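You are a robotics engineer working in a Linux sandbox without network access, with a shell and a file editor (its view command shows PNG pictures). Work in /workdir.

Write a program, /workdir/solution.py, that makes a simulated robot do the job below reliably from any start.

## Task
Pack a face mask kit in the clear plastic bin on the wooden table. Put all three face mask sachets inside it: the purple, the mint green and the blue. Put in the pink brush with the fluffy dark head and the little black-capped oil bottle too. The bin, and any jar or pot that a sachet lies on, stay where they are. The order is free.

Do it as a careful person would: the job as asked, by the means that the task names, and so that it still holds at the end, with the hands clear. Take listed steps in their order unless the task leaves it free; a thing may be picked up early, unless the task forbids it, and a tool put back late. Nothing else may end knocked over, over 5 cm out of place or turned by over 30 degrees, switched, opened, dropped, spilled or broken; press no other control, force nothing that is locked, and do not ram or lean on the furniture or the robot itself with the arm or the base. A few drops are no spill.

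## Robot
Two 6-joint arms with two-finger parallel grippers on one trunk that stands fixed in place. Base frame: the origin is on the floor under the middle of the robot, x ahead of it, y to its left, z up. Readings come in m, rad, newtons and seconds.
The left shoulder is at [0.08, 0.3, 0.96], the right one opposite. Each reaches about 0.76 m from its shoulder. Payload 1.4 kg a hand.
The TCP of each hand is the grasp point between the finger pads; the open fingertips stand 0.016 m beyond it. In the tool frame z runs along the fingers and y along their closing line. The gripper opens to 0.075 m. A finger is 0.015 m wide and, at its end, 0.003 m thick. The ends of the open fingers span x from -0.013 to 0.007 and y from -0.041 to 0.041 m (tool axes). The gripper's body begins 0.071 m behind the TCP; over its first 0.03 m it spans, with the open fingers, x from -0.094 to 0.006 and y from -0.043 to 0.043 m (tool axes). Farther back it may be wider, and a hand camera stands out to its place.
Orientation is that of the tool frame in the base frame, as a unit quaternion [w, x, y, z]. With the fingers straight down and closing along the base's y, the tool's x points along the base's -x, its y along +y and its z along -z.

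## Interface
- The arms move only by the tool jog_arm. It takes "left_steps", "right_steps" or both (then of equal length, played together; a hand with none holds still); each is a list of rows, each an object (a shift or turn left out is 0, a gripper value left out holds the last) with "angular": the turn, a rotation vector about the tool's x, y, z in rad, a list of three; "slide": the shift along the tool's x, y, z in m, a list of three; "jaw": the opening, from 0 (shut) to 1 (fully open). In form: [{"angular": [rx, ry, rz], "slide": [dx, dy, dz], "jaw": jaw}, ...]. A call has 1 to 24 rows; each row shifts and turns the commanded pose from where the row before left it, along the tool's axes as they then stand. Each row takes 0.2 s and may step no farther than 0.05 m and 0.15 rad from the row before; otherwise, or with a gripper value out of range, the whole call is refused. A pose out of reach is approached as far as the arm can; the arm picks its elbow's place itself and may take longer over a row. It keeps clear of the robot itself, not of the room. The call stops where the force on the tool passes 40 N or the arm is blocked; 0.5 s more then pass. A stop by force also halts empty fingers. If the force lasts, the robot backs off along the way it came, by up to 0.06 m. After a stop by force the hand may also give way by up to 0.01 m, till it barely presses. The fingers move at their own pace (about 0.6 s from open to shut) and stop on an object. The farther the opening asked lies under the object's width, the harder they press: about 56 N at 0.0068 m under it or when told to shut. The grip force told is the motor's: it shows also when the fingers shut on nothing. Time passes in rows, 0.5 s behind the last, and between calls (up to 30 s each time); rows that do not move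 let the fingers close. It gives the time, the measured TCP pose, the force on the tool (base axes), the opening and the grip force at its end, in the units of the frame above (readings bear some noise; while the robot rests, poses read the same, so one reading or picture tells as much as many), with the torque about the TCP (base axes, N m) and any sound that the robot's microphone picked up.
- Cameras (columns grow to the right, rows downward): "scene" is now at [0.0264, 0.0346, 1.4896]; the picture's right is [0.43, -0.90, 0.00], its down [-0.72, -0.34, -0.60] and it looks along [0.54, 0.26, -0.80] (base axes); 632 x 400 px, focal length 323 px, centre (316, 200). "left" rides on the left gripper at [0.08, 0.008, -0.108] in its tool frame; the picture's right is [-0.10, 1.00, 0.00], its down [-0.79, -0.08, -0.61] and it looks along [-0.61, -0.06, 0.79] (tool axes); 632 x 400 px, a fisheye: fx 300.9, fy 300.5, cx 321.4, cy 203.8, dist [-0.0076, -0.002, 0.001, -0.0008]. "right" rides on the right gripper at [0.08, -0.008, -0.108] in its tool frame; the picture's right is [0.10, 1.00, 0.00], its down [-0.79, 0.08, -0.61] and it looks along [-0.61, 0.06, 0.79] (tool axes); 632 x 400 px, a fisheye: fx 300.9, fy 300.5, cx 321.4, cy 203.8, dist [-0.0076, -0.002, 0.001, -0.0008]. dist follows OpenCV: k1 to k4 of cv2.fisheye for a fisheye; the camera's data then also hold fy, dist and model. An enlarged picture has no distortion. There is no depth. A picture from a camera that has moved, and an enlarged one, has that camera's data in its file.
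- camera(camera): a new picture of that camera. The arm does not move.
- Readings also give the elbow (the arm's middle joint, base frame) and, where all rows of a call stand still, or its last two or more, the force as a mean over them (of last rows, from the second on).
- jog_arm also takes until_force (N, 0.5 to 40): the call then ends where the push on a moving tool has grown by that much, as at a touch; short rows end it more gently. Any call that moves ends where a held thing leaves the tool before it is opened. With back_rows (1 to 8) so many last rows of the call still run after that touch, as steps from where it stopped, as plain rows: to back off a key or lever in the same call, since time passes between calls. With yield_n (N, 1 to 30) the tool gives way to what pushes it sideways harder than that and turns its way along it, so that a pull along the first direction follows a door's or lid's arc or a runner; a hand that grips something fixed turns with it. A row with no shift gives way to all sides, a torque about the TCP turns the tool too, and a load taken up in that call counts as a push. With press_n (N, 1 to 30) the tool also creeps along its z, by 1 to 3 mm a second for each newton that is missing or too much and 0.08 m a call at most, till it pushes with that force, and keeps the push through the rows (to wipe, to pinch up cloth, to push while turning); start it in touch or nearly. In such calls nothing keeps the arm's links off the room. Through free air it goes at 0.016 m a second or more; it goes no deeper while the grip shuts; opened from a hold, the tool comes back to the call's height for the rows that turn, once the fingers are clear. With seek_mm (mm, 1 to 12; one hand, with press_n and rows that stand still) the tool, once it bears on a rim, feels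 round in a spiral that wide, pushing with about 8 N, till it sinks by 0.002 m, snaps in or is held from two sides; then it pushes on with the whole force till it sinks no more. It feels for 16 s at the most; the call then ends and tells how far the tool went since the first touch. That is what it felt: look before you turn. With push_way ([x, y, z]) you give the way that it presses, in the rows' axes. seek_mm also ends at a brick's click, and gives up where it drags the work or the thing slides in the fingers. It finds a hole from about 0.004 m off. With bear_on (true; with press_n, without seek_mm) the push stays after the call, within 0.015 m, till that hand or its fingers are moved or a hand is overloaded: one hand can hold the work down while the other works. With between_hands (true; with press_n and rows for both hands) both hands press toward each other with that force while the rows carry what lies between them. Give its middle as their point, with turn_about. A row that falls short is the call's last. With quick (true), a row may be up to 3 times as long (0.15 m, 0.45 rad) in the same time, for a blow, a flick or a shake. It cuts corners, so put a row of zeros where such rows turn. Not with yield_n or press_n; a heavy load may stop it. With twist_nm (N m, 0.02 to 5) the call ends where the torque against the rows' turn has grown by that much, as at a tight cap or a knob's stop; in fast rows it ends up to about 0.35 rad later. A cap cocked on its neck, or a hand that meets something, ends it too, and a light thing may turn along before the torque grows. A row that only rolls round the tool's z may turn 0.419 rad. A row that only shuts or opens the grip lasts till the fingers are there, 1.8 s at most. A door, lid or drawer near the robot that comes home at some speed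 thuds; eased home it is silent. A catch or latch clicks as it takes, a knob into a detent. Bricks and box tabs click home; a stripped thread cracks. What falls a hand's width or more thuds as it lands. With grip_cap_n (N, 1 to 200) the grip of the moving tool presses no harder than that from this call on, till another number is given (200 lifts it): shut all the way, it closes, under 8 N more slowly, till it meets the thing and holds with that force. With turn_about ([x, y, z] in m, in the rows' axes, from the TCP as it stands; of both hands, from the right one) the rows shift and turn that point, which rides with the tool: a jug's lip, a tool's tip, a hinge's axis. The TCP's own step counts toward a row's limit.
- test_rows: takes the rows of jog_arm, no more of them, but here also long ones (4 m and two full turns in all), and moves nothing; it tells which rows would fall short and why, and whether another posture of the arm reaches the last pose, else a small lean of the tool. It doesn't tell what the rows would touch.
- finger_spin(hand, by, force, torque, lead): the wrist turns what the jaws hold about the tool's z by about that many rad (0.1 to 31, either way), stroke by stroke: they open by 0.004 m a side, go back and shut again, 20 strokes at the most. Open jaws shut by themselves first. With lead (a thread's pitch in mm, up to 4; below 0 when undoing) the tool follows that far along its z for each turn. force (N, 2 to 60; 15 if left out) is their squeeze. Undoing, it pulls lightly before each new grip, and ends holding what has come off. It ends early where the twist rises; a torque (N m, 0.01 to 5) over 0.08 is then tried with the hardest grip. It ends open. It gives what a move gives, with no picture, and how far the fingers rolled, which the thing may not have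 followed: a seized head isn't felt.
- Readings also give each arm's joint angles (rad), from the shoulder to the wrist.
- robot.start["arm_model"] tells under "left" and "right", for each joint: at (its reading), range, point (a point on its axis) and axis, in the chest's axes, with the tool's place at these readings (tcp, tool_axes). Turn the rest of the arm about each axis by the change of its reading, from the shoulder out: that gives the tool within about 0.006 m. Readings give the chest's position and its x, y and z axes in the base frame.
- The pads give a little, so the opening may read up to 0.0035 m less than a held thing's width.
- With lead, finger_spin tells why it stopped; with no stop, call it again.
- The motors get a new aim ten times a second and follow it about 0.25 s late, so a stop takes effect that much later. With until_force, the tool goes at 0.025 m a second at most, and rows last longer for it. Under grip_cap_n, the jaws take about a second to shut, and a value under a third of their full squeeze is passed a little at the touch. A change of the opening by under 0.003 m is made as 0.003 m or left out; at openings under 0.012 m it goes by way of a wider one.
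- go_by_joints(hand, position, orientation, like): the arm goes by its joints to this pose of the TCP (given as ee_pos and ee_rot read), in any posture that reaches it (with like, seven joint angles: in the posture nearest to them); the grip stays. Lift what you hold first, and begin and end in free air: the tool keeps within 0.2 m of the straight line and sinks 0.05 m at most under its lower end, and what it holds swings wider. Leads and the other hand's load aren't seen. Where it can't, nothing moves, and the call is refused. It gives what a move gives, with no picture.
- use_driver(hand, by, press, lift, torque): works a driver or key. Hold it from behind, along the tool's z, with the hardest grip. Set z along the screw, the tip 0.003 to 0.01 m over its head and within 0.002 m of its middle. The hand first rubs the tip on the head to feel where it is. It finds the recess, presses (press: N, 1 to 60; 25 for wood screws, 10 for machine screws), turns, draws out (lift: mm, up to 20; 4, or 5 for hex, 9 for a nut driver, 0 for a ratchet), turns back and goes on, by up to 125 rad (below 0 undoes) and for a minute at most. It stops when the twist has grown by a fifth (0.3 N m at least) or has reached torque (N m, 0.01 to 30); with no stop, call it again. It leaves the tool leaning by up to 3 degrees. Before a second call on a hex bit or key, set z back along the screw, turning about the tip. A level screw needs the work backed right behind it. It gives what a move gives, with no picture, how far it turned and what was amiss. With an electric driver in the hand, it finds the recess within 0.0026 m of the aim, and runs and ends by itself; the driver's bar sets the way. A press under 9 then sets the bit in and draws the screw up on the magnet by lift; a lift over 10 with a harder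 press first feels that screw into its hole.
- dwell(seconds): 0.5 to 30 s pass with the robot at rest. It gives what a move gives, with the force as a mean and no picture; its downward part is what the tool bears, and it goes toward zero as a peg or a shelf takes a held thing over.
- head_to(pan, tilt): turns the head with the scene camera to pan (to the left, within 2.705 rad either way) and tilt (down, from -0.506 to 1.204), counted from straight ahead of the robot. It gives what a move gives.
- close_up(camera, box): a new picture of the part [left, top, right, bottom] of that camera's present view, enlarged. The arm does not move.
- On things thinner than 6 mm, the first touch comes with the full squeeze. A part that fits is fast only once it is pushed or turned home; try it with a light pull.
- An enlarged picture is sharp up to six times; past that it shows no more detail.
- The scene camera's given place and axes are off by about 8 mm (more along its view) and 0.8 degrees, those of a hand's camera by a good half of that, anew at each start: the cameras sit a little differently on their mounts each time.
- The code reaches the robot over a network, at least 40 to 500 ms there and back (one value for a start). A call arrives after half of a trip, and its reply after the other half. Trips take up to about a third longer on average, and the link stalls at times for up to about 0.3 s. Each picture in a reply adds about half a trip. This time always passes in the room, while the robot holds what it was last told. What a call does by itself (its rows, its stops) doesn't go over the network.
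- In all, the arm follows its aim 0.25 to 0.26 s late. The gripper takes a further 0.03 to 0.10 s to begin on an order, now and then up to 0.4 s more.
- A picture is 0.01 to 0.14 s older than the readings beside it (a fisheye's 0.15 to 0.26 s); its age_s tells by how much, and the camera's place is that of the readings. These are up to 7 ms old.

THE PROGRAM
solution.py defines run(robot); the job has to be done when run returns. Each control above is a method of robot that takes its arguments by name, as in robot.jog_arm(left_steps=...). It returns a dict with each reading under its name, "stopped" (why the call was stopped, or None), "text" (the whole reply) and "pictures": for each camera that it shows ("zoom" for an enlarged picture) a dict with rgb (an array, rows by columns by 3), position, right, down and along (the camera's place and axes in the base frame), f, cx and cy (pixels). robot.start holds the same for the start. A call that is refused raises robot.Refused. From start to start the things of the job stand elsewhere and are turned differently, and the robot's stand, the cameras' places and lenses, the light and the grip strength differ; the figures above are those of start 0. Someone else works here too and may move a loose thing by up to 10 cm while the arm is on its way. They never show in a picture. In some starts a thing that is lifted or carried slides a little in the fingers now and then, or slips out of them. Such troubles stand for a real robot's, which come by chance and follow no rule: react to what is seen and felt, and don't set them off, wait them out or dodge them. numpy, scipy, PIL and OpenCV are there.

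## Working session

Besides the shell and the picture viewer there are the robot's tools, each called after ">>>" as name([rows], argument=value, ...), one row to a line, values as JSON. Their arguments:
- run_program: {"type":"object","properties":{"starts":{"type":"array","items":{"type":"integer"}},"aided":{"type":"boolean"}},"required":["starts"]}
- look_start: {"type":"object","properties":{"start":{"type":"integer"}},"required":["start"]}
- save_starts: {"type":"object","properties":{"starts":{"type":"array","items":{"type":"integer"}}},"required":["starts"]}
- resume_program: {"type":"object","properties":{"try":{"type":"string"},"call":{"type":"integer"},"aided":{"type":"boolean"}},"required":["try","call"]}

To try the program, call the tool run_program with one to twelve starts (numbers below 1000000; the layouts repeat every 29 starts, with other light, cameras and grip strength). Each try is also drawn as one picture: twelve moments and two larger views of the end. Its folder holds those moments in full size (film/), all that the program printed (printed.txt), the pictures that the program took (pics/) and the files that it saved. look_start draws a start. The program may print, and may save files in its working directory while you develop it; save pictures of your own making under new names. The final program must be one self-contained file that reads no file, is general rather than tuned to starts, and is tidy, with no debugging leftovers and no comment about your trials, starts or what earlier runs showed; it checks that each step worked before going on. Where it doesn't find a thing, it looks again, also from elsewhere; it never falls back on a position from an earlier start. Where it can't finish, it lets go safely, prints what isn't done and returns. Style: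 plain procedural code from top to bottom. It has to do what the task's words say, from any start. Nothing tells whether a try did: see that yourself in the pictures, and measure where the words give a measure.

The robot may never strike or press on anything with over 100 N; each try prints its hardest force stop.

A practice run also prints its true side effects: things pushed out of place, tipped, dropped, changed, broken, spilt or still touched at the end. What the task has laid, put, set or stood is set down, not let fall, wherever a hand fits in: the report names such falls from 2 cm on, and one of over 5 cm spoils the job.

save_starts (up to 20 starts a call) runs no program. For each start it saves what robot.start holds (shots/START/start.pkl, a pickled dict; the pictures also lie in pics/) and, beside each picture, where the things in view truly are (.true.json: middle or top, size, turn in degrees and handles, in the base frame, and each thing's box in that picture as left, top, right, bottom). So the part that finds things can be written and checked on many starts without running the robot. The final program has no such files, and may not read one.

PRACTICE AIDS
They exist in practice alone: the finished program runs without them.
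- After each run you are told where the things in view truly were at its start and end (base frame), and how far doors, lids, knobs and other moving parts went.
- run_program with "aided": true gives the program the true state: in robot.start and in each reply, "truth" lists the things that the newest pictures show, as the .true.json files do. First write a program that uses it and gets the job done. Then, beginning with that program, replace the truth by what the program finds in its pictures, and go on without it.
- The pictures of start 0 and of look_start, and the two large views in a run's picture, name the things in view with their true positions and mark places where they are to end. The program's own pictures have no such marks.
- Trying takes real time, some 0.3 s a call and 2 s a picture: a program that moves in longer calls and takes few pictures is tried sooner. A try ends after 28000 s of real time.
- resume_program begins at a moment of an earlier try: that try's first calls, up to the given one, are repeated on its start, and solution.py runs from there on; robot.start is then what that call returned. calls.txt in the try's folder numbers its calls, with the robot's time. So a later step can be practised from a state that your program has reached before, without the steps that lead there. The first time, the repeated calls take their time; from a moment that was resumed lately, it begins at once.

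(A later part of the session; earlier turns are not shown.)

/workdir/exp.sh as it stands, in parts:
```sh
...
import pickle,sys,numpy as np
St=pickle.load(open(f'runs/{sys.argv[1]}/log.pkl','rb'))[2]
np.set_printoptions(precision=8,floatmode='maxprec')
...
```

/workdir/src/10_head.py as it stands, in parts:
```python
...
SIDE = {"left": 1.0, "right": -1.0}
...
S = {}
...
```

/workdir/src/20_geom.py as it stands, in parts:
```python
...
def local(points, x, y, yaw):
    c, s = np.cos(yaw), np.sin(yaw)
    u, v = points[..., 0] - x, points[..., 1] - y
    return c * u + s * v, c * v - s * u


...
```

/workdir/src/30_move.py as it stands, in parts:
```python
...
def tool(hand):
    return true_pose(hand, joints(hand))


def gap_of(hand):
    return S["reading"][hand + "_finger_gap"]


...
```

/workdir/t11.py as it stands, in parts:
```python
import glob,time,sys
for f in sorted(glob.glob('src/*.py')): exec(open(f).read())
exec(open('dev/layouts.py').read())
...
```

```bash
cd /workdir; cat > ends.py <<'E'
import sys,glob,os,cv2,numpy as np
# last zoom picture of each try of a run
ims=[]
for d in sorted(glob.glob(f'runs/{sys.argv[1]}_start*'),key=lambda d:int(d.split('start')[-1])):
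    f=sorted(glob.glob(d+'/pics/*_zoom.png'))[-1]; i=cv2.imread(f); i=np.clip(i*(150/np.percentile(i,70)),0,255).astype(np.uint8)
    i=cv2.resize(i,(474,300),interpolation=cv2.INTER_AREA); cv2.putText(i,d.split('_')[-1]+' '+os.path.basename(f)[:3],(4,16),0,0.55,(0,0,255),2); ims.append(i)
ims+=[np.zeros_like(ims[0])]*(-len(ims)%4)
cv2.imwrite('m.png',np.vstack([np.hstack(ims[k:k+4]) for k in range(0,len(ims),4)]))
E
python3 ends.py 016; for s in 2 3 4 5 7 8 9 10 11 12 15 19; do echo == $s; grep -E "FAILED|see_b|^#[0-9]+ jog|fit_arm" runs/016_start$s/log.txt | cut -c1-170; done
```

```text
== 2
#11 see_brush [] ([0.3551 0.1298 0.81  ], [-0.9997 -0.0234  0.065 ])
#12 see_brush [] ([0.3545 0.1303 0.81  ], [-0.9998 -0.0211  0.065 ])
#12 see_bottle [] ([ 0.3608 -0.2031  0.8415], [0. 0. 1.])
#13 see_bottle [] ([ 0.361  -0.2036  0.8415], [0. 0. 1.])
#38 fit_arm ['right'] 0.5225
#64 fit_arm ['left'] 0.47
#154 see_brush [] None
FAILED 154 brush it has moved
#161 see_brush [] ([0.355  0.1297 0.81  ], [-0.9997 -0.0251  0.065 ])
#162 see_brush [] ([0.3543 0.1302 0.81  ], [-0.9998 -0.0209  0.065 ])
#166 see_brush [] None
FAILED 166 brush it has moved
#173 see_brush [] ([0.355  0.1297 0.81  ], [-0.9997 -0.0256  0.065 ])
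#174 see_brush [] ([0.3545 0.1303 0.81  ], [-0.9998 -0.021   0.065 ])
#178 see_brush [] None
FAILED 178 brush it has moved
#185 see_brush [] ([0.355  0.1297 0.81  ], [-0.9997 -0.0256  0.065 ])
#186 see_brush [] ([0.3545 0.1303 0.81  ], [-0.9998 -0.0211  0.065 ])
#190 see_bottle [] ([ 0.362  -0.2052  0.8415], [0. 0. 1.])
== 3
#11 see_brush [] ([0.4641 0.3807 0.81  ], [-0.5062  0.8624  0.065 ])
#12 see_brush [] ([0.4644 0.3819 0.81  ], [-0.5024  0.8647  0.065 ])
#12 see_bottle [] ([ 0.4678 -0.0203  0.8415], [0. 0. 1.])
#13 see_bottle [] ([ 0.468  -0.0205  0.8415], [0. 0. 1.])
#37 fit_arm ['right'] 0.7067
#64 fit_arm ['left'] 0.5946
#155 see_brush [] ([0.4662 0.3741 0.81  ], [-0.5518  0.834   0.065 ])
#183 see_bottle [] ([ 0.4684 -0.0207  0.8415], [0. 0. 1.])
== 4
#11 see_brush [] ([0.3894 0.2688 0.81  ], [0.2555 0.9668 0.065 ])
#12 see_brush [] ([0.3898 0.2697 0.81  ], [0.2526 0.9676 0.065 ])
#12 see_bottle [] ([ 0.3715 -0.141   0.8415], [0. 0. 1.])
#13 see_bottle [] ([ 0.3717 -0.1414  0.8415], [0. 0. 1.])
#38 fit_arm ['right'] 0.5819
#64 fit_arm ['left'] 0.5224
#159 see_brush [] ([0.3875 0.2725 0.81  ], [0.2315 0.9728 0.065 ])
#189 see_bottle [] ([ 0.3743 -0.1446  0.8415], [0. 0. 1.])
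== 5
#11 see_brush [] ([0.4462 0.2939 0.81  ], [-0.999   0.0455  0.065 ])
#12 see_brush [] ([0.4457 0.2947 0.81  ], [-0.9989  0.0478  0.065 ])
#12 see_bottle [] ([ 0.4186 -0.0165  0.8415], [0. 0. 1.])
#13 see_bottle [] ([ 0.4189 -0.0166  0.8415], [0. 0. 1.])
#37 fit_arm ['right'] 0.3397
#63 fit_arm ['left'] 0.5852
#154 see_brush [] None
FAILED 154 brush it has moved
#161 see_brush [] ([0.4464 0.2938 0.81  ], [-0.999   0.0451  0.065 ])
#162 see_brush [] ([0.446  0.2946 0.81  ], [-0.9989  0.0472  0.065 ])
#166 see_brush [] None
FAILED 166 brush it has moved
#173 see_brush [] ([0.4464 0.2937 0.81  ], [-0.9991  0.0432  0.065 ])
#174 see_brush [] ([0.446  0.2946 0.81  ], [-0.9989  0.0472  0.065 ])
#178 see_brush [] None
FAILED 178 brush it has moved
#185 see_brush [] ([0.4464 0.2937 0.81  ], [-0.9991  0.0416  0.065 ])
#186 see_brush [] ([0.446  0.2946 0.81  ], [-0.9989  0.0466  0.065 ])
#190 see_bottle [] ([ 0.4215 -0.0186  0.8415], [0. 0. 1.])
== 7
#11 see_brush [] ([0.367 0.465 0.81 ], [ 0.1171 -0.9931  0.065 ])
#12 see_brush [] ([0.3675 0.4654 0.81  ], [ 0.1167 -0.9932  0.065 ])
#12 see_bottle [] ([ 0.3755 -0.004   0.8415], [0. 0. 1.])
#13 see_bottle [] ([ 0.3761 -0.0045  0.8415], [0. 0. 1.])
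#38 fit_arm ['right'] 0.517
#63 fit_arm ['left'] 0.7588
#156 see_brush [] ([0.3692 0.457  0.81  ], [ 0.0846 -0.9964  0.065 ])
#184 see_bottle [] None
FAILED 184 bottle it has moved
#191 see_bottle [] ([ 0.3755 -0.004   0.8415], [0. 0. 1.])
#192 see_bottle [] ([ 0.3761 -0.0046  0.8415], [0. 0. 1.])
#197 see_bottle [] None
FAILED 197 bottle it has moved
#204 see_bottle [] ([ 0.3757 -0.0042  0.8415], [0. 0. 1.])
#205 see_bottle [] ([ 0.3761 -0.0045  0.8415], [0. 0. 1.])
#210 see_bottle [] None
FAILED 210 bottle it has moved
#217 see_bottle [] ([ 0.3756 -0.0044  0.8415], [0. 0. 1.])
#218 see_bottle [] ([ 0.3761 -0.0045  0.8415], [0. 0. 1.])
== 8
#11 see_brush [] ([0.381  0.3844 0.81  ], [-0.9237  0.3832  0.065 ])
#12 see_brush [] ([0.3808 0.3855 0.81  ], [-0.9239  0.3827  0.065 ])
#12 see_bottle [] ([0.4113 0.0191 0.8415], [0. 0. 1.])
#13 see_bottle [] None
== 9
#11 see_brush [] ([0.4403 0.4602 0.81  ], [0.0331 0.9995 0.065 ])
#12 see_brush [] ([0.4405 0.4612 0.81  ], [0.0319 0.9995 0.065 ])
#12 see_bottle [] ([0.4249 0.0321 0.8415], [0. 0. 1.])
#13 see_bottle [] ([0.4252 0.0321 0.8415], [0. 0. 1.])
#38 fit_arm ['right'] 0.5171
#64 fit_arm ['left'] 0.7307
#161 see_brush [] None
FAILED 161 brush it has moved
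#168 see_brush [] ([0.44   0.4597 0.81  ], [0.0311 0.9995 0.065 ])
#169 see_brush [] ([0.4405 0.461  0.81  ], [0.0317 0.9995 0.065 ])
#173 see_brush [] None
FAILED 173 brush it has moved
#180 see_brush [] ([0.44   0.4596 0.81  ], [0.0309 0.9995 0.065 ])
#181 see_brush [] ([0.4405 0.461  0.81  ], [0.0314 0.9995 0.065 ])
#185 see_brush [] None
FAILED 185 brush it has moved
#192 see_brush [] ([0.44   0.4597 0.81  ], [0.0309 0.9995 0.065 ])
#193 see_brush [] ([0.4405 0.4611 0.81  ], [0.0317 0.9995 0.065 ])
#197 see_bottle [] ([0.4259 0.0319 0.8415], [0. 0. 1.])
== 10
#11 see_brush [] ([0.4491 0.341  0.81  ], [-0.1607  0.987   0.065 ])
#12 see_brush [] ([0.4492 0.3443 0.81  ], [-0.1603  0.9871  0.065 ])
#12 see_bottle [] ([ 0.4372 -0.1541  0.8415], [0. 0. 1.])
#13 see_bottle [] ([ 0.4374 -0.1546  0.8415], [0. 0. 1.])
#38 fit_arm ['right'] 0.6695
#64 fit_arm ['left'] 0.5512
#156 see_brush [] ([0.4478 0.336  0.81  ], [-0.203   0.9792  0.065 ])
#182 see_bottle [] ([ 0.4416 -0.1537  0.8415], [0. 0. 1.])
== 11
#11 see_brush [] ([0.4803 0.4645 0.81  ], [ 0.4187 -0.9081  0.065 ])
#12 see_brush [] ([0.4811 0.4647 0.81  ], [ 0.4175 -0.9087  0.065 ])
#12 see_bottle [] ([0.4728 0.0141 0.8415], [0. 0. 1.])
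#13 see_bottle [] ([0.4728 0.0136 0.8415], [0. 0. 1.])
#37 fit_arm ['right'] 0.4186
#63 fit_arm ['left'] 0.6286
FAILED 151 brush no way to take it was found
#153 see_brush [] ([0.4801 0.4647 0.81  ], [ 0.4161 -0.9093  0.065 ])
#154 see_brush [] ([0.4811 0.4648 0.81  ], [ 0.4177 -0.9086  0.065 ])
FAILED 154 brush no way to take it was found
#156 see_brush [] ([0.4802 0.4647 0.81  ], [ 0.4172 -0.9088  0.065 ])
#157 see_brush [] ([0.4811 0.4648 0.81  ], [ 0.4173 -0.9088  0.065 ])
FAILED 157 brush no way to take it was found
#159 see_brush [] ([0.4802 0.4647 0.81  ], [ 0.4167 -0.909   0.065 ])
#160 see_brush [] ([0.4811 0.4648 0.81  ], [ 0.4177 -0.9086  0.065 ])
#164 see_bottle [] None
FAILED 164 bottle it has moved
#170 see_bottle [] ([0.4728 0.0142 0.8415], [0. 0. 1.])
#171 see_bottle [] ([0.4728 0.0136 0.8415], [0. 0. 1.])
#175 see_bottle [] ([0.4754 0.0151 0.8415], [0. 0. 1.])
== 12
#11 see_brush [] ([0.3943 0.3165 0.81  ], [ 0.9981 -0.0624  0.065 ])
#12 see_brush [] ([0.3956 0.3173 0.81  ], [ 0.9983 -0.0586  0.065 ])
#12 see_bottle [] ([ 0.3537 -0.2018  0.8415], [0. 0. 1.])
#13 see_bottle [] ([ 0.3536 -0.2021  0.8415], [0. 0. 1.])
#38 fit_arm ['right'] 0.4767
#64 fit_arm ['left'] 0.3844
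#150 see_brush [] ([0.3972 0.318  0.81  ], [ 0.9945 -0.1047  0.065 ])
#178 see_bottle [] None
FAILED 178 bottle it has moved
#184 see_bottle [] ([ 0.3533 -0.2017  0.8415], [0. 0. 1.])
#185 see_bottle [] ([ 0.3536 -0.2021  0.8415], [0. 0. 1.])
#189 see_bottle [] None
FAILED 189 bottle it has moved
#195 see_bottle [] ([ 0.3534 -0.2016  0.8415], [0. 0. 1.])
#196 see_bottle [] ([ 0.3537 -0.2021  0.8415], [0. 0. 1.])
#200 see_bottle [] None
FAILED 200 bottle it has moved
#206 see_bottle [] ([ 0.3534 -0.2017  0.8415], [0. 0. 1.])
#207 see_bottle [] ([ 0.3536 -0.2021  0.8415], [0. 0. 1.])
== 15
#11 see_brush [] ([0.4556 0.5258 0.81  ], [0.9999 0.0129 0.065 ])
#12 see_brush [] ([0.4566 0.5269 0.81  ], [0.9999 0.0158 0.065 ])
#12 see_bottle [] ([ 0.4168 -0.0241  0.8415], [0. 0. 1.])
#13 see_bottle [] ([ 0.4172 -0.0243  0.8415], [0. 0. 1.])
#38 fit_arm ['right'] 0.4417
#64 fit_arm ['left'] 0.5665
#155 see_brush [] ([0.4596 0.5249 0.81  ], [ 0.9988 -0.049   0.065 ])
#187 see_bottle [] ([ 0.4191 -0.0275  0.8415], [0. 0. 1.])
== 19
#11 see_brush [] ([0.4427 0.2222 0.81  ], [-0.9982 -0.0596  0.065 ])
#12 see_brush [] ([0.4425 0.2229 0.81  ], [-0.9984 -0.0573  0.065 ])
#12 see_bottle [] ([ 0.4682 -0.2528  0.8415], [0. 0. 1.])
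#13 see_bottle [] ([ 0.4684 -0.2532  0.8415], [0. 0. 1.])
#38 fit_arm ['right'] 0.5141
#64 fit_arm ['left'] 0.4653
#158 see_brush [] None
FAILED 158 brush it has moved
#165 see_brush [] ([0.4435 0.2221 0.81  ], [-0.9983 -0.059   0.065 ])
#166 see_brush [] ([0.4425 0.2229 0.81  ], [-0.9984 -0.0569  0.065 ])
#170 see_brush [] None
FAILED 170 brush it has moved
#177 see_brush [] ([0.4435 0.2223 0.81  ], [-0.9984 -0.0561  0.065 ])
#178 see_brush [] ([0.4425 0.2229 0.81  ], [-0.9984 -0.0569  0.065 ])
#182 see_brush [] None
FAILED 182 brush it has moved
#189 see_brush [] ([0.4435 0.2222 0.81  ], [-0.9982 -0.0606  0.065 ])
#190 see_brush [] ([0.4425 0.2229 0.81  ], [-0.9984 -0.0564  0.065 ])
#194 see_bottle [] None
FAILED 194 bottle it has moved
#200 see_bottle [] ([ 0.4681 -0.2525  0.8415], [0. 0. 1.])
#201 see_bottle [] ([ 0.4684 -0.2532  0.8415], [0. 0. 1.])
#205 see_bottle [] None
FAILED 205 bottle it has moved
#211 see_bottle [] ([ 0.4683 -0.2525  0.8415], [0. 0. 1.])
#212 see_bottle [] ([ 0.4684 -0.2531  0.8415], [0. 0. 1.])
#216 see_bottle [] None
FAILED 216 bottle it has moved
#222 see_bottle [] ([ 0.4681 -0.2525  0.8415], [0. 0. 1.])
#223 see_bottle [] ([ 0.4684 -0.2531  0.8415], [0. 0. 1.])
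```

View /workdir/m.png

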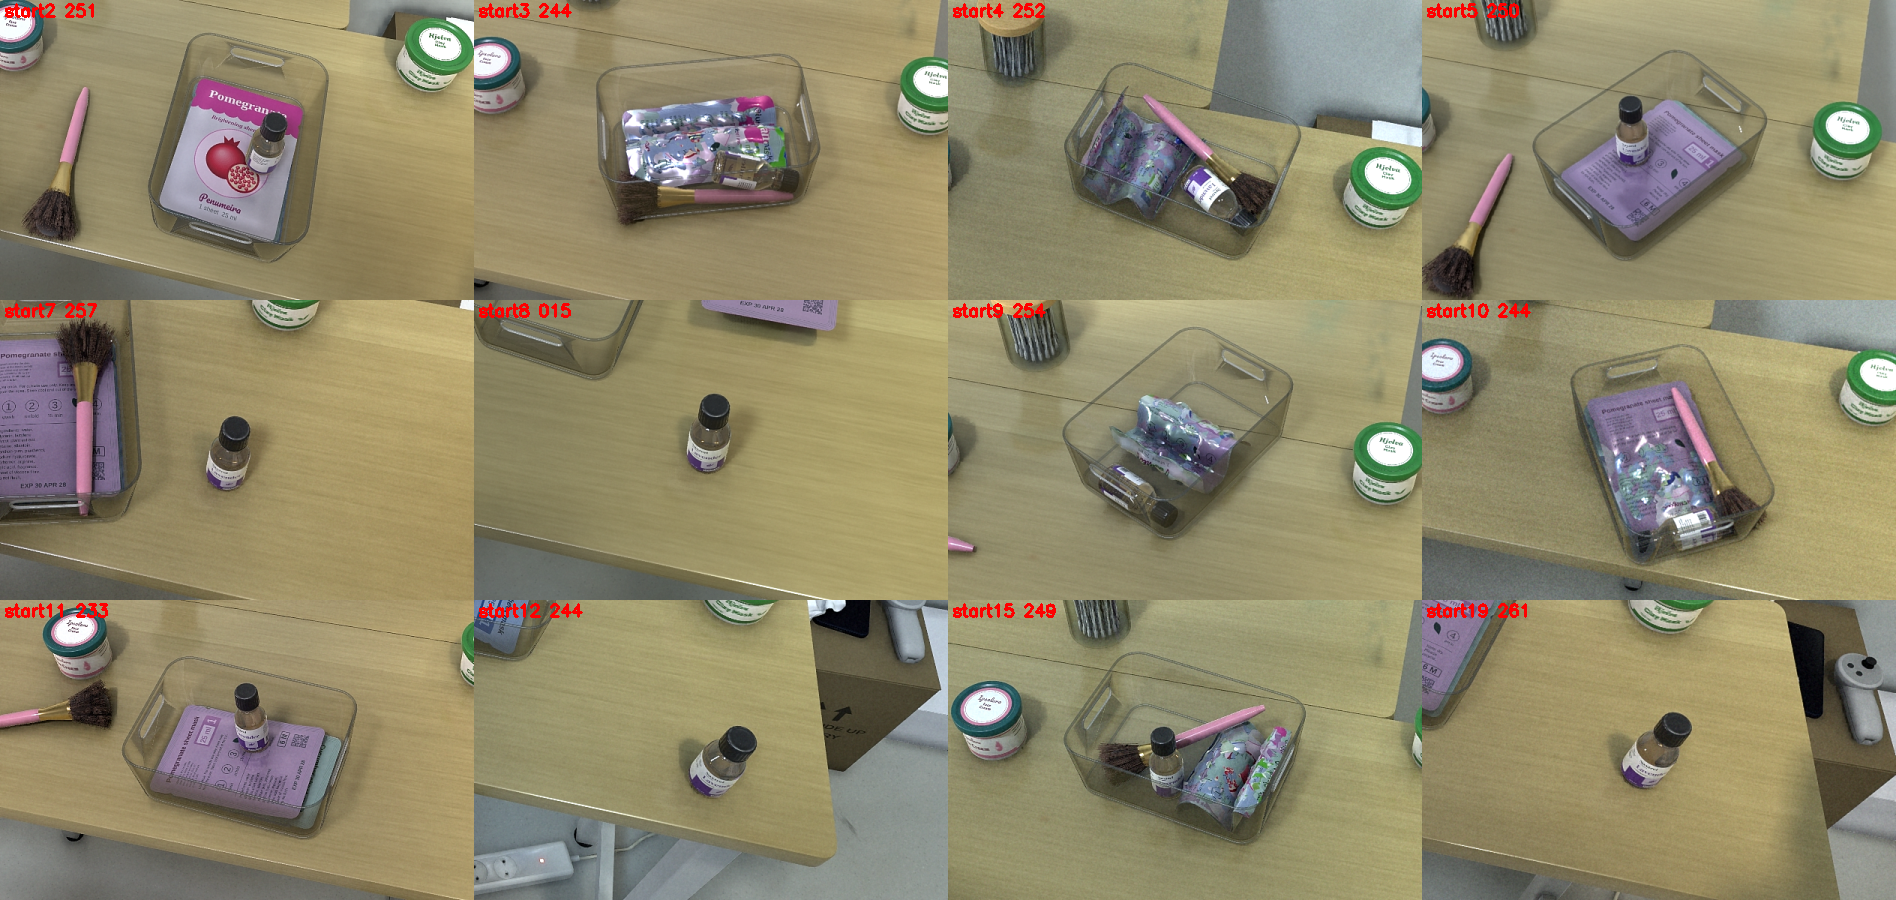

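```bash
cd /workdir && cat > tr3.py <<'E'
import pickle,sys,glob,numpy as np
for f in sorted(glob.glob('src/*.py')): exec(open(f).read())
np.set_printoptions(precision=0,suppress=True,linewidth=250)
# truth of things in the bin, in the bin's frame (mm), call by call
T0,L,St=pickle.load(open(f'runs/{sys.argv[1]}/log.pkl','rb')); S.update(St)
lo=int(sys.argv[2]) if len(sys.argv)>2 else 0; hi=int(sys.argv[3]) if len(sys.argv)>3 else 999
b=[t for n,k,st,r in L for t in r.get('truth',[]) if 'bin' in t['name']][0]; B=(b['centre'][0],b['centre'][1],np.radians(b['yaw']+90))
mine=St['things']['bin']; last=None
def loc(p,B=B): u,v=local(np.array(p),*B); return '(%.0f,%.0f,%.0f)'%(u*1e3,v*1e3,(p[2]-0.803)*1e3)
if np.cos(mine[2]-B[2])<0: mine=mine+[0,0,np.pi]
for n,k,st,r in L:
    if 'left_joint angles' in r: S['reading']=r
    if not lo<=n<=hi: continue
    o=[]
    for t in r.get('truth',[]):
        u,v=local(np.array(t['centre']),*B)
        if abs(u)<0.11 and abs(v)<0.08 and t['name']!='lid':
            if 'bin' in t['name']:
                if np.hypot(u,v)>0.002 or t.get('tilt'): o.append('BIN'+loc(t['centre'])+f"t{t.get('tilt')}")
            else: o.append(t['name'][-6:-3]+loc(t['centre'])+(' top%.0f'%((t['top_z']-0.803)*1e3) if 'top_z' in t else f" t{t.get('tilt')}")+(' '+''.join(loc(c) for c in t['corners']) if 'corners' in t and len(sys.argv)>4 else ''))
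    h=[h for h in SIDE if np.linalg.norm(tool(h)[0][:2]-B[:2])<0.13]
    if o and o!=last and k!='camera': print(n,'>'.join(st.split('>')[-4:])[-26:].replace('>follow>jog','').ljust(16),*(['tcp'+loc(tool(h[0])[0],mine),'g%.1f'%(gap_of(h[0])*1e3)] if h else []),'|',' '.join(o)); last=o
E
for s in 3 4; do echo == $s; python3 tr3.py 016_start$s 65 ; done
```

```text
== 3
78 ck_sachet>swing  tcp(-8,-22,250) g1.9 | sac(11,-3,190) top263
79 settle>straight  tcp(-5,-22,242) g1.9 | sac(14,-6,181) top253
82 sachet>straight  tcp(-5,-22,187) g1.9 | sac(15,-5,127) top199
83 sachet>straight  tcp(21,-5,134) g1.9 | sac(49,2,74) top145
86 sachet>straight  tcp(-45,1,49) g1.9 | sac(4,6,17) top59
87 un>pack_sachet>set_gap>jog tcp(-46,1,49) g15.8 | sac(11,3,14) top50
88 sachet>straight  tcp(-52,-3,94) g15.8 | sac(10,1,3) top7
106 ck_sachet>swing  tcp(-9,-18,249) g1.9 | sac(7,-5,189) top263 sac(10,1,3) top7
107 settle>straight  tcp(-6,-21,247) g1.9 | sac(11,-8,187) top260 sac(10,1,3) top7
108 settle>straight  tcp(-6,-21,244) g1.9 | sac(11,-8,184) top257 sac(10,1,3) top7
109 settle>straight  tcp(-8,-22,238) g1.9 | sac(10,-10,178) top250 sac(10,1,3) top7
110 n>pack_sachet>hand_picture tcp(-8,-22,238) g1.9 | sac(10,-10,177) top250 sac(10,1,3) top7
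112 sachet>straight  tcp(-8,-20,180) g1.9 | sac(12,-9,118) top190 sac(10,1,3) top7
113 sachet>straight  tcp(19,2,146) g1.9 | sac(39,5,85) top158 sac(10,1,3) top7
114 n>pack_sachet>hand_picture tcp(19,2,146) g1.9 | sac(39,6,85) top158 sac(10,1,3) top7
116 sachet>straight  tcp(-46,-1,53) g1.9 | sac(2,2,22) top66 sac(10,1,3) top7
117 un>pack_sachet>set_gap>jog tcp(-47,-1,53) g16.0 | sac(13,1,18) top53 sac(10,1,3) top7
118 sachet>straight  tcp(-51,-1,101) g15.8 | sac(10,1,7) top9 sac(10,1,3) top5
136 ck_sachet>swing  tcp(-7,-18,254) g1.9 | sac(12,-7,194) top268 sac(10,1,7) top9 sac(10,1,3) top5
137 ck_sachet>swing  tcp(-9,-18,255) g1.9 | sac(10,-8,195) top268 sac(10,1,7) top9 sac(10,1,3) top5
138 settle>straight  tcp(-9,-21,245) g1.9 | sac(8,-11,183) top255 sac(10,1,7) top9 sac(10,1,3) top5
139 settle>straight  tcp(-9,-21,240) g1.9 | sac(8,-11,179) top251 sac(10,1,7) top9 sac(10,1,3) top5
140 n>pack_sachet>hand_picture tcp(-9,-21,240) g1.9 | sac(8,-10,179) top251 sac(10,1,7) top9 sac(10,1,3) top5
142 sachet>straight  tcp(-6,-20,184) g1.9 | sac(11,-8,122) top195 sac(10,1,7) top9 sac(10,1,3) top5
143 sachet>straight  tcp(18,2,146) g1.9 | sac(38,7,85) top158 sac(10,1,7) top9 sac(10,1,3) top5
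146 sachet>straight  tcp(-45,-1,56) g1.9 | sac(3,3,26) top70 sac(10,1,7) top9 sac(10,1,3) top5
147 un>pack_sachet>set_gap>jog tcp(-45,-0,56) g15.8 | sac(7,3,26) top66 sac(10,1,7) top9 sac(10,1,3) top5
148 sachet>straight  tcp(-51,-1,111) g15.8 | sac(10,1,11) top15 sac(10,1,7) top9 sac(10,1,3) top5
170 ack_solid>swing  tcp(0,22,165) g13.0 | sac(10,1,11) top15 sac(10,1,7) top9 sac(10,1,3) top5  br(-9,23,163) t19
171 settle>straight  tcp(1,23,155) g13.0 | sac(10,1,11) top15 sac(10,1,7) top9 sac(10,1,3) top5  br(-7,25,153) t18
174 _solid>straight  tcp(1,24,55) g13.0 | sac(10,1,11) top15 sac(10,1,7) top9 sac(10,1,3) top5  br(-7,26,53) t18
175 _solid>straight  tcp(1,23,30) g13.0 | sac(10,1,11) top15 sac(10,1,7) top9 sac(10,1,3) top5  br(-7,26,29) t18
176 run>pack_solid>set_gap>jog tcp(1,25,30) g27.8 | sac(11,3,13) top26 sac(10,4,10) top23 sac(10,4,8) top21  br(-13,16,20) t133
177 _solid>straight  tcp(-2,20,137) g27.8 | sac(13,-3,15) top31 sac(12,-2,14) top33 sac(12,-2,13) top32  br(-19,10,26) t97
178 park>swing       | sac(13,-0,13) top25 sac(12,1,13) top28 sac(12,-0,13) top28  br(-11,-15,34) t28
179 run>measure_bin>zoom | sac(13,-0,14) top24 sac(12,1,14) top30 sac(12,-0,14) top30  br(-17,-6,39) t18
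180 run>pack_solid>set_gap>jog | sac(12,1,14) top26 sac(12,2,14) top30 sac(12,1,14) top32  br(-19,11,28) t138
181 ack_solid>swing  | sac(12,4,13) top25 sac(12,5,14) top27 sac(11,4,13) top28  br(-31,4,26) t172
182 un>pack_solid>hand_picture | sac(13,3,13) top24 sac(12,4,13) top26 sac(12,3,13) top27  br(-30,2,27) t158
184 _solid>straight  | sac(14,2,13) top25 sac(13,3,13) top26 sac(13,3,13) top28  br(-27,-1,28) t96
185 un>pack_solid>hand_picture | sac(12,1,13) top33 sac(11,1,13) top31 sac(11,1,13) top32  br(-23,-3,23) t164
187 _solid>straight  | sac(9,5,13) top31 sac(9,6,13) top32 sac(9,5,13) top31  br(-24,-1,23) t151
188 settle>straight  | sac(10,7,13) top30 sac(9,7,14) top31 sac(9,7,13) top31  br(-26,-1,23) t151
189 run>pack_solid>shut>jog | sac(11,4,13) top32 sac(10,5,14) top32 sac(10,5,14) top31  br(-25,-2,25) t143
190 _solid>straight  | sac(11,10,14) top31 sac(10,11,14) top31 sac(10,10,14) top31  br(-21,-5,25) t151
191 un>pack_solid>hand_picture | sac(13,9,15) top30 sac(12,9,15) top31 sac(12,9,15) top30  br(-20,-9,30) t162
193 ack_solid>swing  tcp(1,-28,171) g31.0 | sac(3,12,15) top29 sac(2,12,15) top30 sac(2,12,15) top29  br(-6,-57,14) t61 bot(2,-29,172) t1
194 settle>straight  tcp(-0,-26,174) g31.0 | sac(3,11,15) top29 sac(2,11,15) top30 sac(2,10,15) top30  br(-6,-58,10) t112 bot(1,-28,175) t0
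195 un>pack_solid>hand_picture tcp(-0,-26,174) g31.0 | sac(1,9,14) top27 sac(1,9,14) top28 sac(1,9,14) top28  br(-7,-56,8) t149 bot(1,-28,175) t0
197 _solid>straight  tcp(3,-25,86) g31.0 | sac(3,12,14) top30 sac(3,12,15) top29 sac(3,12,14) top30  br(-6,-52,16) t10 bot(3,-26,88) t2
198 settle>straight  tcp(0,-27,74) g31.0 | sac(0,13,14) top29 sac(-1,13,14) top29 sac(-1,13,14) top30  br(-7,-56,15) t43 bot(2,-27,77) t0
199 _solid>straight  tcp(0,-25,53) g31.0 | sac(-4,19,15) top29 sac(-3,20,15) top30 sac(-4,19,15) top29  br(-6,-57,11) t90 bot(2,-26,55) t1
200 settle>straight  tcp(-1,-26,49) g31.0 | sac(-7,21,15) top29 sac(-7,22,15) top29 sac(-7,22,15) top30  br(-7,-56,11) t90 bot(1,-27,52) t1
201 run>pack_solid>set_gap>jog tcp(-2,-27,44) g46.0 | sac(-8,14,14) top29 sac(-8,16,14) top27 sac(-8,16,14) top28  br(-6,-57,11) t95 bot(7,-13,38) t86
202 _solid>straight  tcp(-0,-25,164) g46.0 | sac(0,15,15) top30 sac(-1,15,15) top29 sac(-1,15,15) top30  br(-6,-57,11) t95 bot(48,-39,23) t105
203 park>swing       | sac(-1,15,15) top31 sac(-2,16,15) top30 sac(-2,16,15) top31  br(-7,-57,11) t90 bot(44,-38,22) t104
204 run>measure_bin>zoom | sac(-1,15,14) top30 sac(-1,15,14) top29 sac(-1,15,14) top31  br(-7,-57,11) t90 bot(44,-38,21) t103
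== 4
79 ck_sachet>swing  tcp(-5,-31,251) g1.9 | sac(13,-9,189) top260
80 settle>straight  tcp(-2,-32,244) g1.9 | sac(16,-9,183) top254
81 settle>straight  tcp(-1,-32,242) g1.9 | sac(16,-9,180) top252
84 sachet>straight  tcp(-1,-31,184) g1.9 | sac(17,-10,122) top194
85 sachet>straight  tcp(22,-13,134) g1.9 | sac(56,-1,74) top145
88 sachet>straight  tcp(-49,-10,51) g1.9 | sac(1,2,18) top62
89 settle>straight  tcp(-49,-13,44) g1.9 | sac(3,1,14) top55
90 un>pack_sachet>set_gap>jog tcp(-48,-13,43) g15.9 | sac(11,-0,12) top43
91 sachet>straight  tcp(-51,-15,91) g15.9 | sac(9,-1,3) top7
112 ck_sachet>swing  tcp(-12,-20,255) g1.9 | sac(6,-5,190) top263 sac(9,-1,3) top7
113 settle>straight  tcp(-6,-17,242) g1.9 | sac(12,-4,177) top249 sac(9,-1,3) top7
114 n>pack_sachet>hand_picture tcp(-6,-17,242) g1.9 | sac(13,-4,177) top249 sac(9,-1,3) top7
116 sachet>straight  tcp(-6,-20,181) g1.9 | sac(13,-7,115) top188 sac(9,-1,3) top7
117 sachet>straight  tcp(22,0,146) g1.9 | sac(50,3,81) top153 sac(9,-1,3) top7
120 sachet>straight  tcp(-50,4,53) g1.9 | sac(1,6,20) top63 sac(3,-1,3) top7
121 settle>straight  tcp(-49,5,52) g1.9 | sac(3,5,20) top63 sac(3,-1,3) top7
122 settle>straight  tcp(-47,1,47) g1.9 | sac(5,1,18) top61 sac(3,-1,3) top7
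123 un>pack_sachet>set_gap>jog tcp(-47,1,47) g15.9 | sac(11,2,18) top52 sac(4,-1,3) top7
124 sachet>straight  tcp(-52,-2,94) g15.9 | sac(7,1,7) top10 sac(4,-1,3) top7
142 ck_sachet>swing  tcp(30,-27,237) g1.9 | sac(3,-15,183) top247 sac(7,1,7) top10 sac(4,-1,3) top7
143 settle>straight  tcp(29,-29,230) g1.9 | sac(1,-18,176) top239 sac(7,1,7) top10 sac(4,-1,3) top7
144 n>pack_sachet>hand_picture tcp(29,-29,230) g1.9 | sac(1,-17,176) top239 sac(7,1,7) top10 sac(4,-1,3) top7
146 sachet>straight  tcp(28,-29,177) g1.9 | sac(0,-18,124) top187 sac(7,1,7) top10 sac(4,-1,3) top7
147 sachet>straight  tcp(3,2,132) g1.9 | sac(-33,-3,81) top142 sac(7,1,7) top10 sac(4,-1,3) top7
150 sachet>straight  tcp(42,3,68) g1.9 | sac(-7,1,33) top79 sac(6,0,7) top9 sac(4,-1,3) top4
151 un>pack_sachet>set_gap>jog tcp(43,3,68) g15.9 | sac(-14,-0,26) top65 sac(6,0,7) top9 sac(4,-1,3) top4
152 sachet>straight  tcp(45,2,112) g15.9 | sac(-10,-0,10) top13 sac(5,0,6) top9 sac(4,-1,3) top4
169 ack_solid>swing  tcp(-45,-6,155) g13.7 | sac(-10,-0,10) top13 sac(5,0,6) top9 sac(4,-1,3) top4  br(-51,-12,154) t6
170 ack_solid>swing  tcp(-6,20,163) g13.7 | sac(-10,-0,10) top13 sac(5,0,6) top9 sac(4,-1,3) top4  br(-12,17,163) t11
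171 settle>straight  tcp(1,23,153) g13.7 | sac(-10,-0,10) top13 sac(5,0,6) top9 sac(4,-1,3) top4  br(-5,19,152) t11
174 _solid>straight  tcp(3,28,59) g13.7 | sac(-10,-0,10) top13 sac(5,0,6) top9 sac(4,-1,3) top4  br(-2,24,59) t11
175 settle>straight  tcp(-0,22,48) g13.7 | sac(-10,-0,10) top13 sac(5,0,6) top9 sac(4,-1,3) top4  br(-4,18,48) t10
176 settle>straight  tcp(-0,22,48) g13.7 | sac(-10,-0,10) top13 sac(5,0,6) top9 sac(4,-1,3) top4  br(-5,17,48) t10
177 settle>straight  tcp(1,23,51) g13.7 | sac(-10,-0,10) top13 sac(5,0,6) top9 sac(4,-1,3) top4  br(-4,19,50) t10
178 _solid>straight  tcp(1,26,36) g13.7 | sac(-10,-0,10) top13 sac(5,0,6) top8 sac(4,-1,3) top4  br(-3,22,37) t11
179 settle>straight  tcp(0,25,29) g13.7 | sac(-11,0,10) top13 sac(5,0,6) top9 sac(4,-1,3) top5  br(-4,21,29) t11
180 run>pack_solid>set_gap>jog tcp(2,30,32) g27.8 | sac(-8,4,14) top29 sac(6,4,11) top21 sac(6,4,8) top17  br(-2,22,27) t95
181 _solid>straight  tcp(-2,22,133) g27.8 | sac(-11,0,14) top26 sac(2,-1,14) top28 sac(2,-1,14) top28  br(3,33,31) t71
182 park>swing       | sac(-14,-3,13) top29 sac(-0,-3,14) top31 sac(-0,-3,14) top31  br(3,49,33) t16
183 park>swing       | sac(-20,-3,14) top32 sac(-6,-2,14) top32 sac(-6,-4,14) top32  br(10,53,26) t110
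184 run>measure_bin>zoom | sac(-20,-1,14) top29 sac(-7,-1,14) top31 sac(-8,-2,14) top31  br(10,53,23) t158
185 run>pack_solid>set_gap>jog | sac(-20,-1,14) top26 sac(-7,-2,15) top28 sac(-7,-2,15) top30  br(10,43,31) t55
186 ack_solid>swing  | sac(-19,-1,13) top30 sac(-6,-2,14) top31 sac(-6,-2,14) top31  br(10,53,31) t23
187 ack_solid>swing  | sac(-23,1,17) top34 sac(-9,-0,16) top35 sac(-10,-0,16) top33  br(11,56,29) t118
188 un>pack_solid>hand_picture | sac(-24,-0,16) top31 sac(-11,-2,16) top34 sac(-11,-2,15) top32  br(11,55,29) t121
190 _solid>straight  | sac(-31,-1,15) top35 sac(-19,-2,16) top35 sac(-19,-2,16) top36  br(11,51,34) t42
191 settle>straight  | sac(-27,1,15) top35 sac(-15,-0,16) top36 sac(-16,-2,15) top36  br(11,48,36) t13
192 un>pack_solid>hand_picture | sac(-33,-0,16) top35 sac(-22,-1,16) top36 sac(-22,-2,16) top35  br(9,44,27) t130
194 _solid>straight  | sac(-38,0,17) top36 sac(-26,-1,16) top37 sac(-27,-1,16) top36  br(10,43,24) t162
195 run>pack_solid>shut>jog | sac(-38,-1,17) top38 sac(-27,-2,17) top39 sac(-27,-2,17) top38  br(10,50,22) t170
196 _solid>straight  | sac(-40,-0,17) top38 sac(-29,-2,17) top39 sac(-29,-2,17) top39  br(13,49,31) t76
197 un>pack_solid>hand_picture | sac(-41,-0,17) top37 sac(-31,-1,17) top37 sac(-32,-1,17) top38  br(14,46,33) t53
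199 ack_solid>swing  tcp(3,-22,162) g31.1 | sac(-40,-0,17) top36 sac(-29,-2,17) top37 sac(-29,-2,17) top37  br(15,47,36) t40 bot(7,-28,165) t1
200 settle>straight  tcp(1,-24,173) g31.1 | sac(-39,0,16) top36 sac(-28,-1,17) top37 sac(-28,-1,17) top37  br(13,47,34) t48 bot(4,-30,177) t1
201 un>pack_solid>hand_picture tcp(1,-24,174) g31.1 | sac(-37,1,16) top36 sac(-25,-1,16) top37 sac(-26,-1,16) top36  br(11,48,33) t17 bot(4,-30,177) t1
203 _solid>straight  tcp(0,-21,85) g31.1 | sac(-36,-0,15) top33 sac(-24,-2,15) top34 sac(-25,-2,16) top33  br(13,48,29) t66 bot(2,-28,90) t2
204 settle>straight  tcp(-2,-24,72) g31.1 | sac(-38,0,15) top32 sac(-27,-0,15) top33 sac(-27,-1,15) top32  br(13,51,37) t53 bot(1,-30,77) t1
205 _solid>straight  tcp(1,-17,58) g31.1 | sac(-40,-1,13) top33 sac(-29,-2,13) top33 sac(-29,-2,13) top32  br(15,51,37) t57 bot(2,-23,62) t2
206 settle>straight  tcp(1,-18,55) g31.1 | sac(-42,1,13) top34 sac(-32,-0,13) top35 sac(-32,-0,13) top34  br(16,48,36) t57 bot(3,-23,60) t2
207 settle>straight  tcp(1,-17,54) g31.1 | sac(-43,1,13) top35 sac(-32,1,13) top37 sac(-33,1,13) top36  br(16,47,36) t57 bot(2,-23,59) t2
208 settle>straight  tcp(1,-20,50) g31.1 | sac(-44,1,13) top37 sac(-33,-0,13) top38 sac(-34,-1,13) top37  br(15,47,35) t56 bot(3,-26,55) t2
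209 run>pack_solid>set_gap>jog tcp(-2,-34,35) g46.2 | sac(-44,-1,13) top37 sac(-34,-2,13) top38 sac(-34,-2,13) top38  br(13,36,35) t38 bot(7,-17,59) t21
210 _solid>straight  tcp(-2,-27,159) g45.9 | sac(-52,-1,20) top51 sac(-43,-2,18) top53 sac(-43,-2,19) top52  br(15,26,31) t13 bot(27,-10,36) t83
211 park>swing       | sac(-54,-2,23) top57 sac(-45,-2,21) top57 sac(-46,-2,21) top57  br(16,28,33) t15 bot(49,-14,15) t91
212 run>measure_bin>zoom | sac(-54,-2,22) top56 sac(-46,-2,20) top58 sac(-46,-2,20) top57  br(16,29,31) t14 bot(49,-14,15) t91
```

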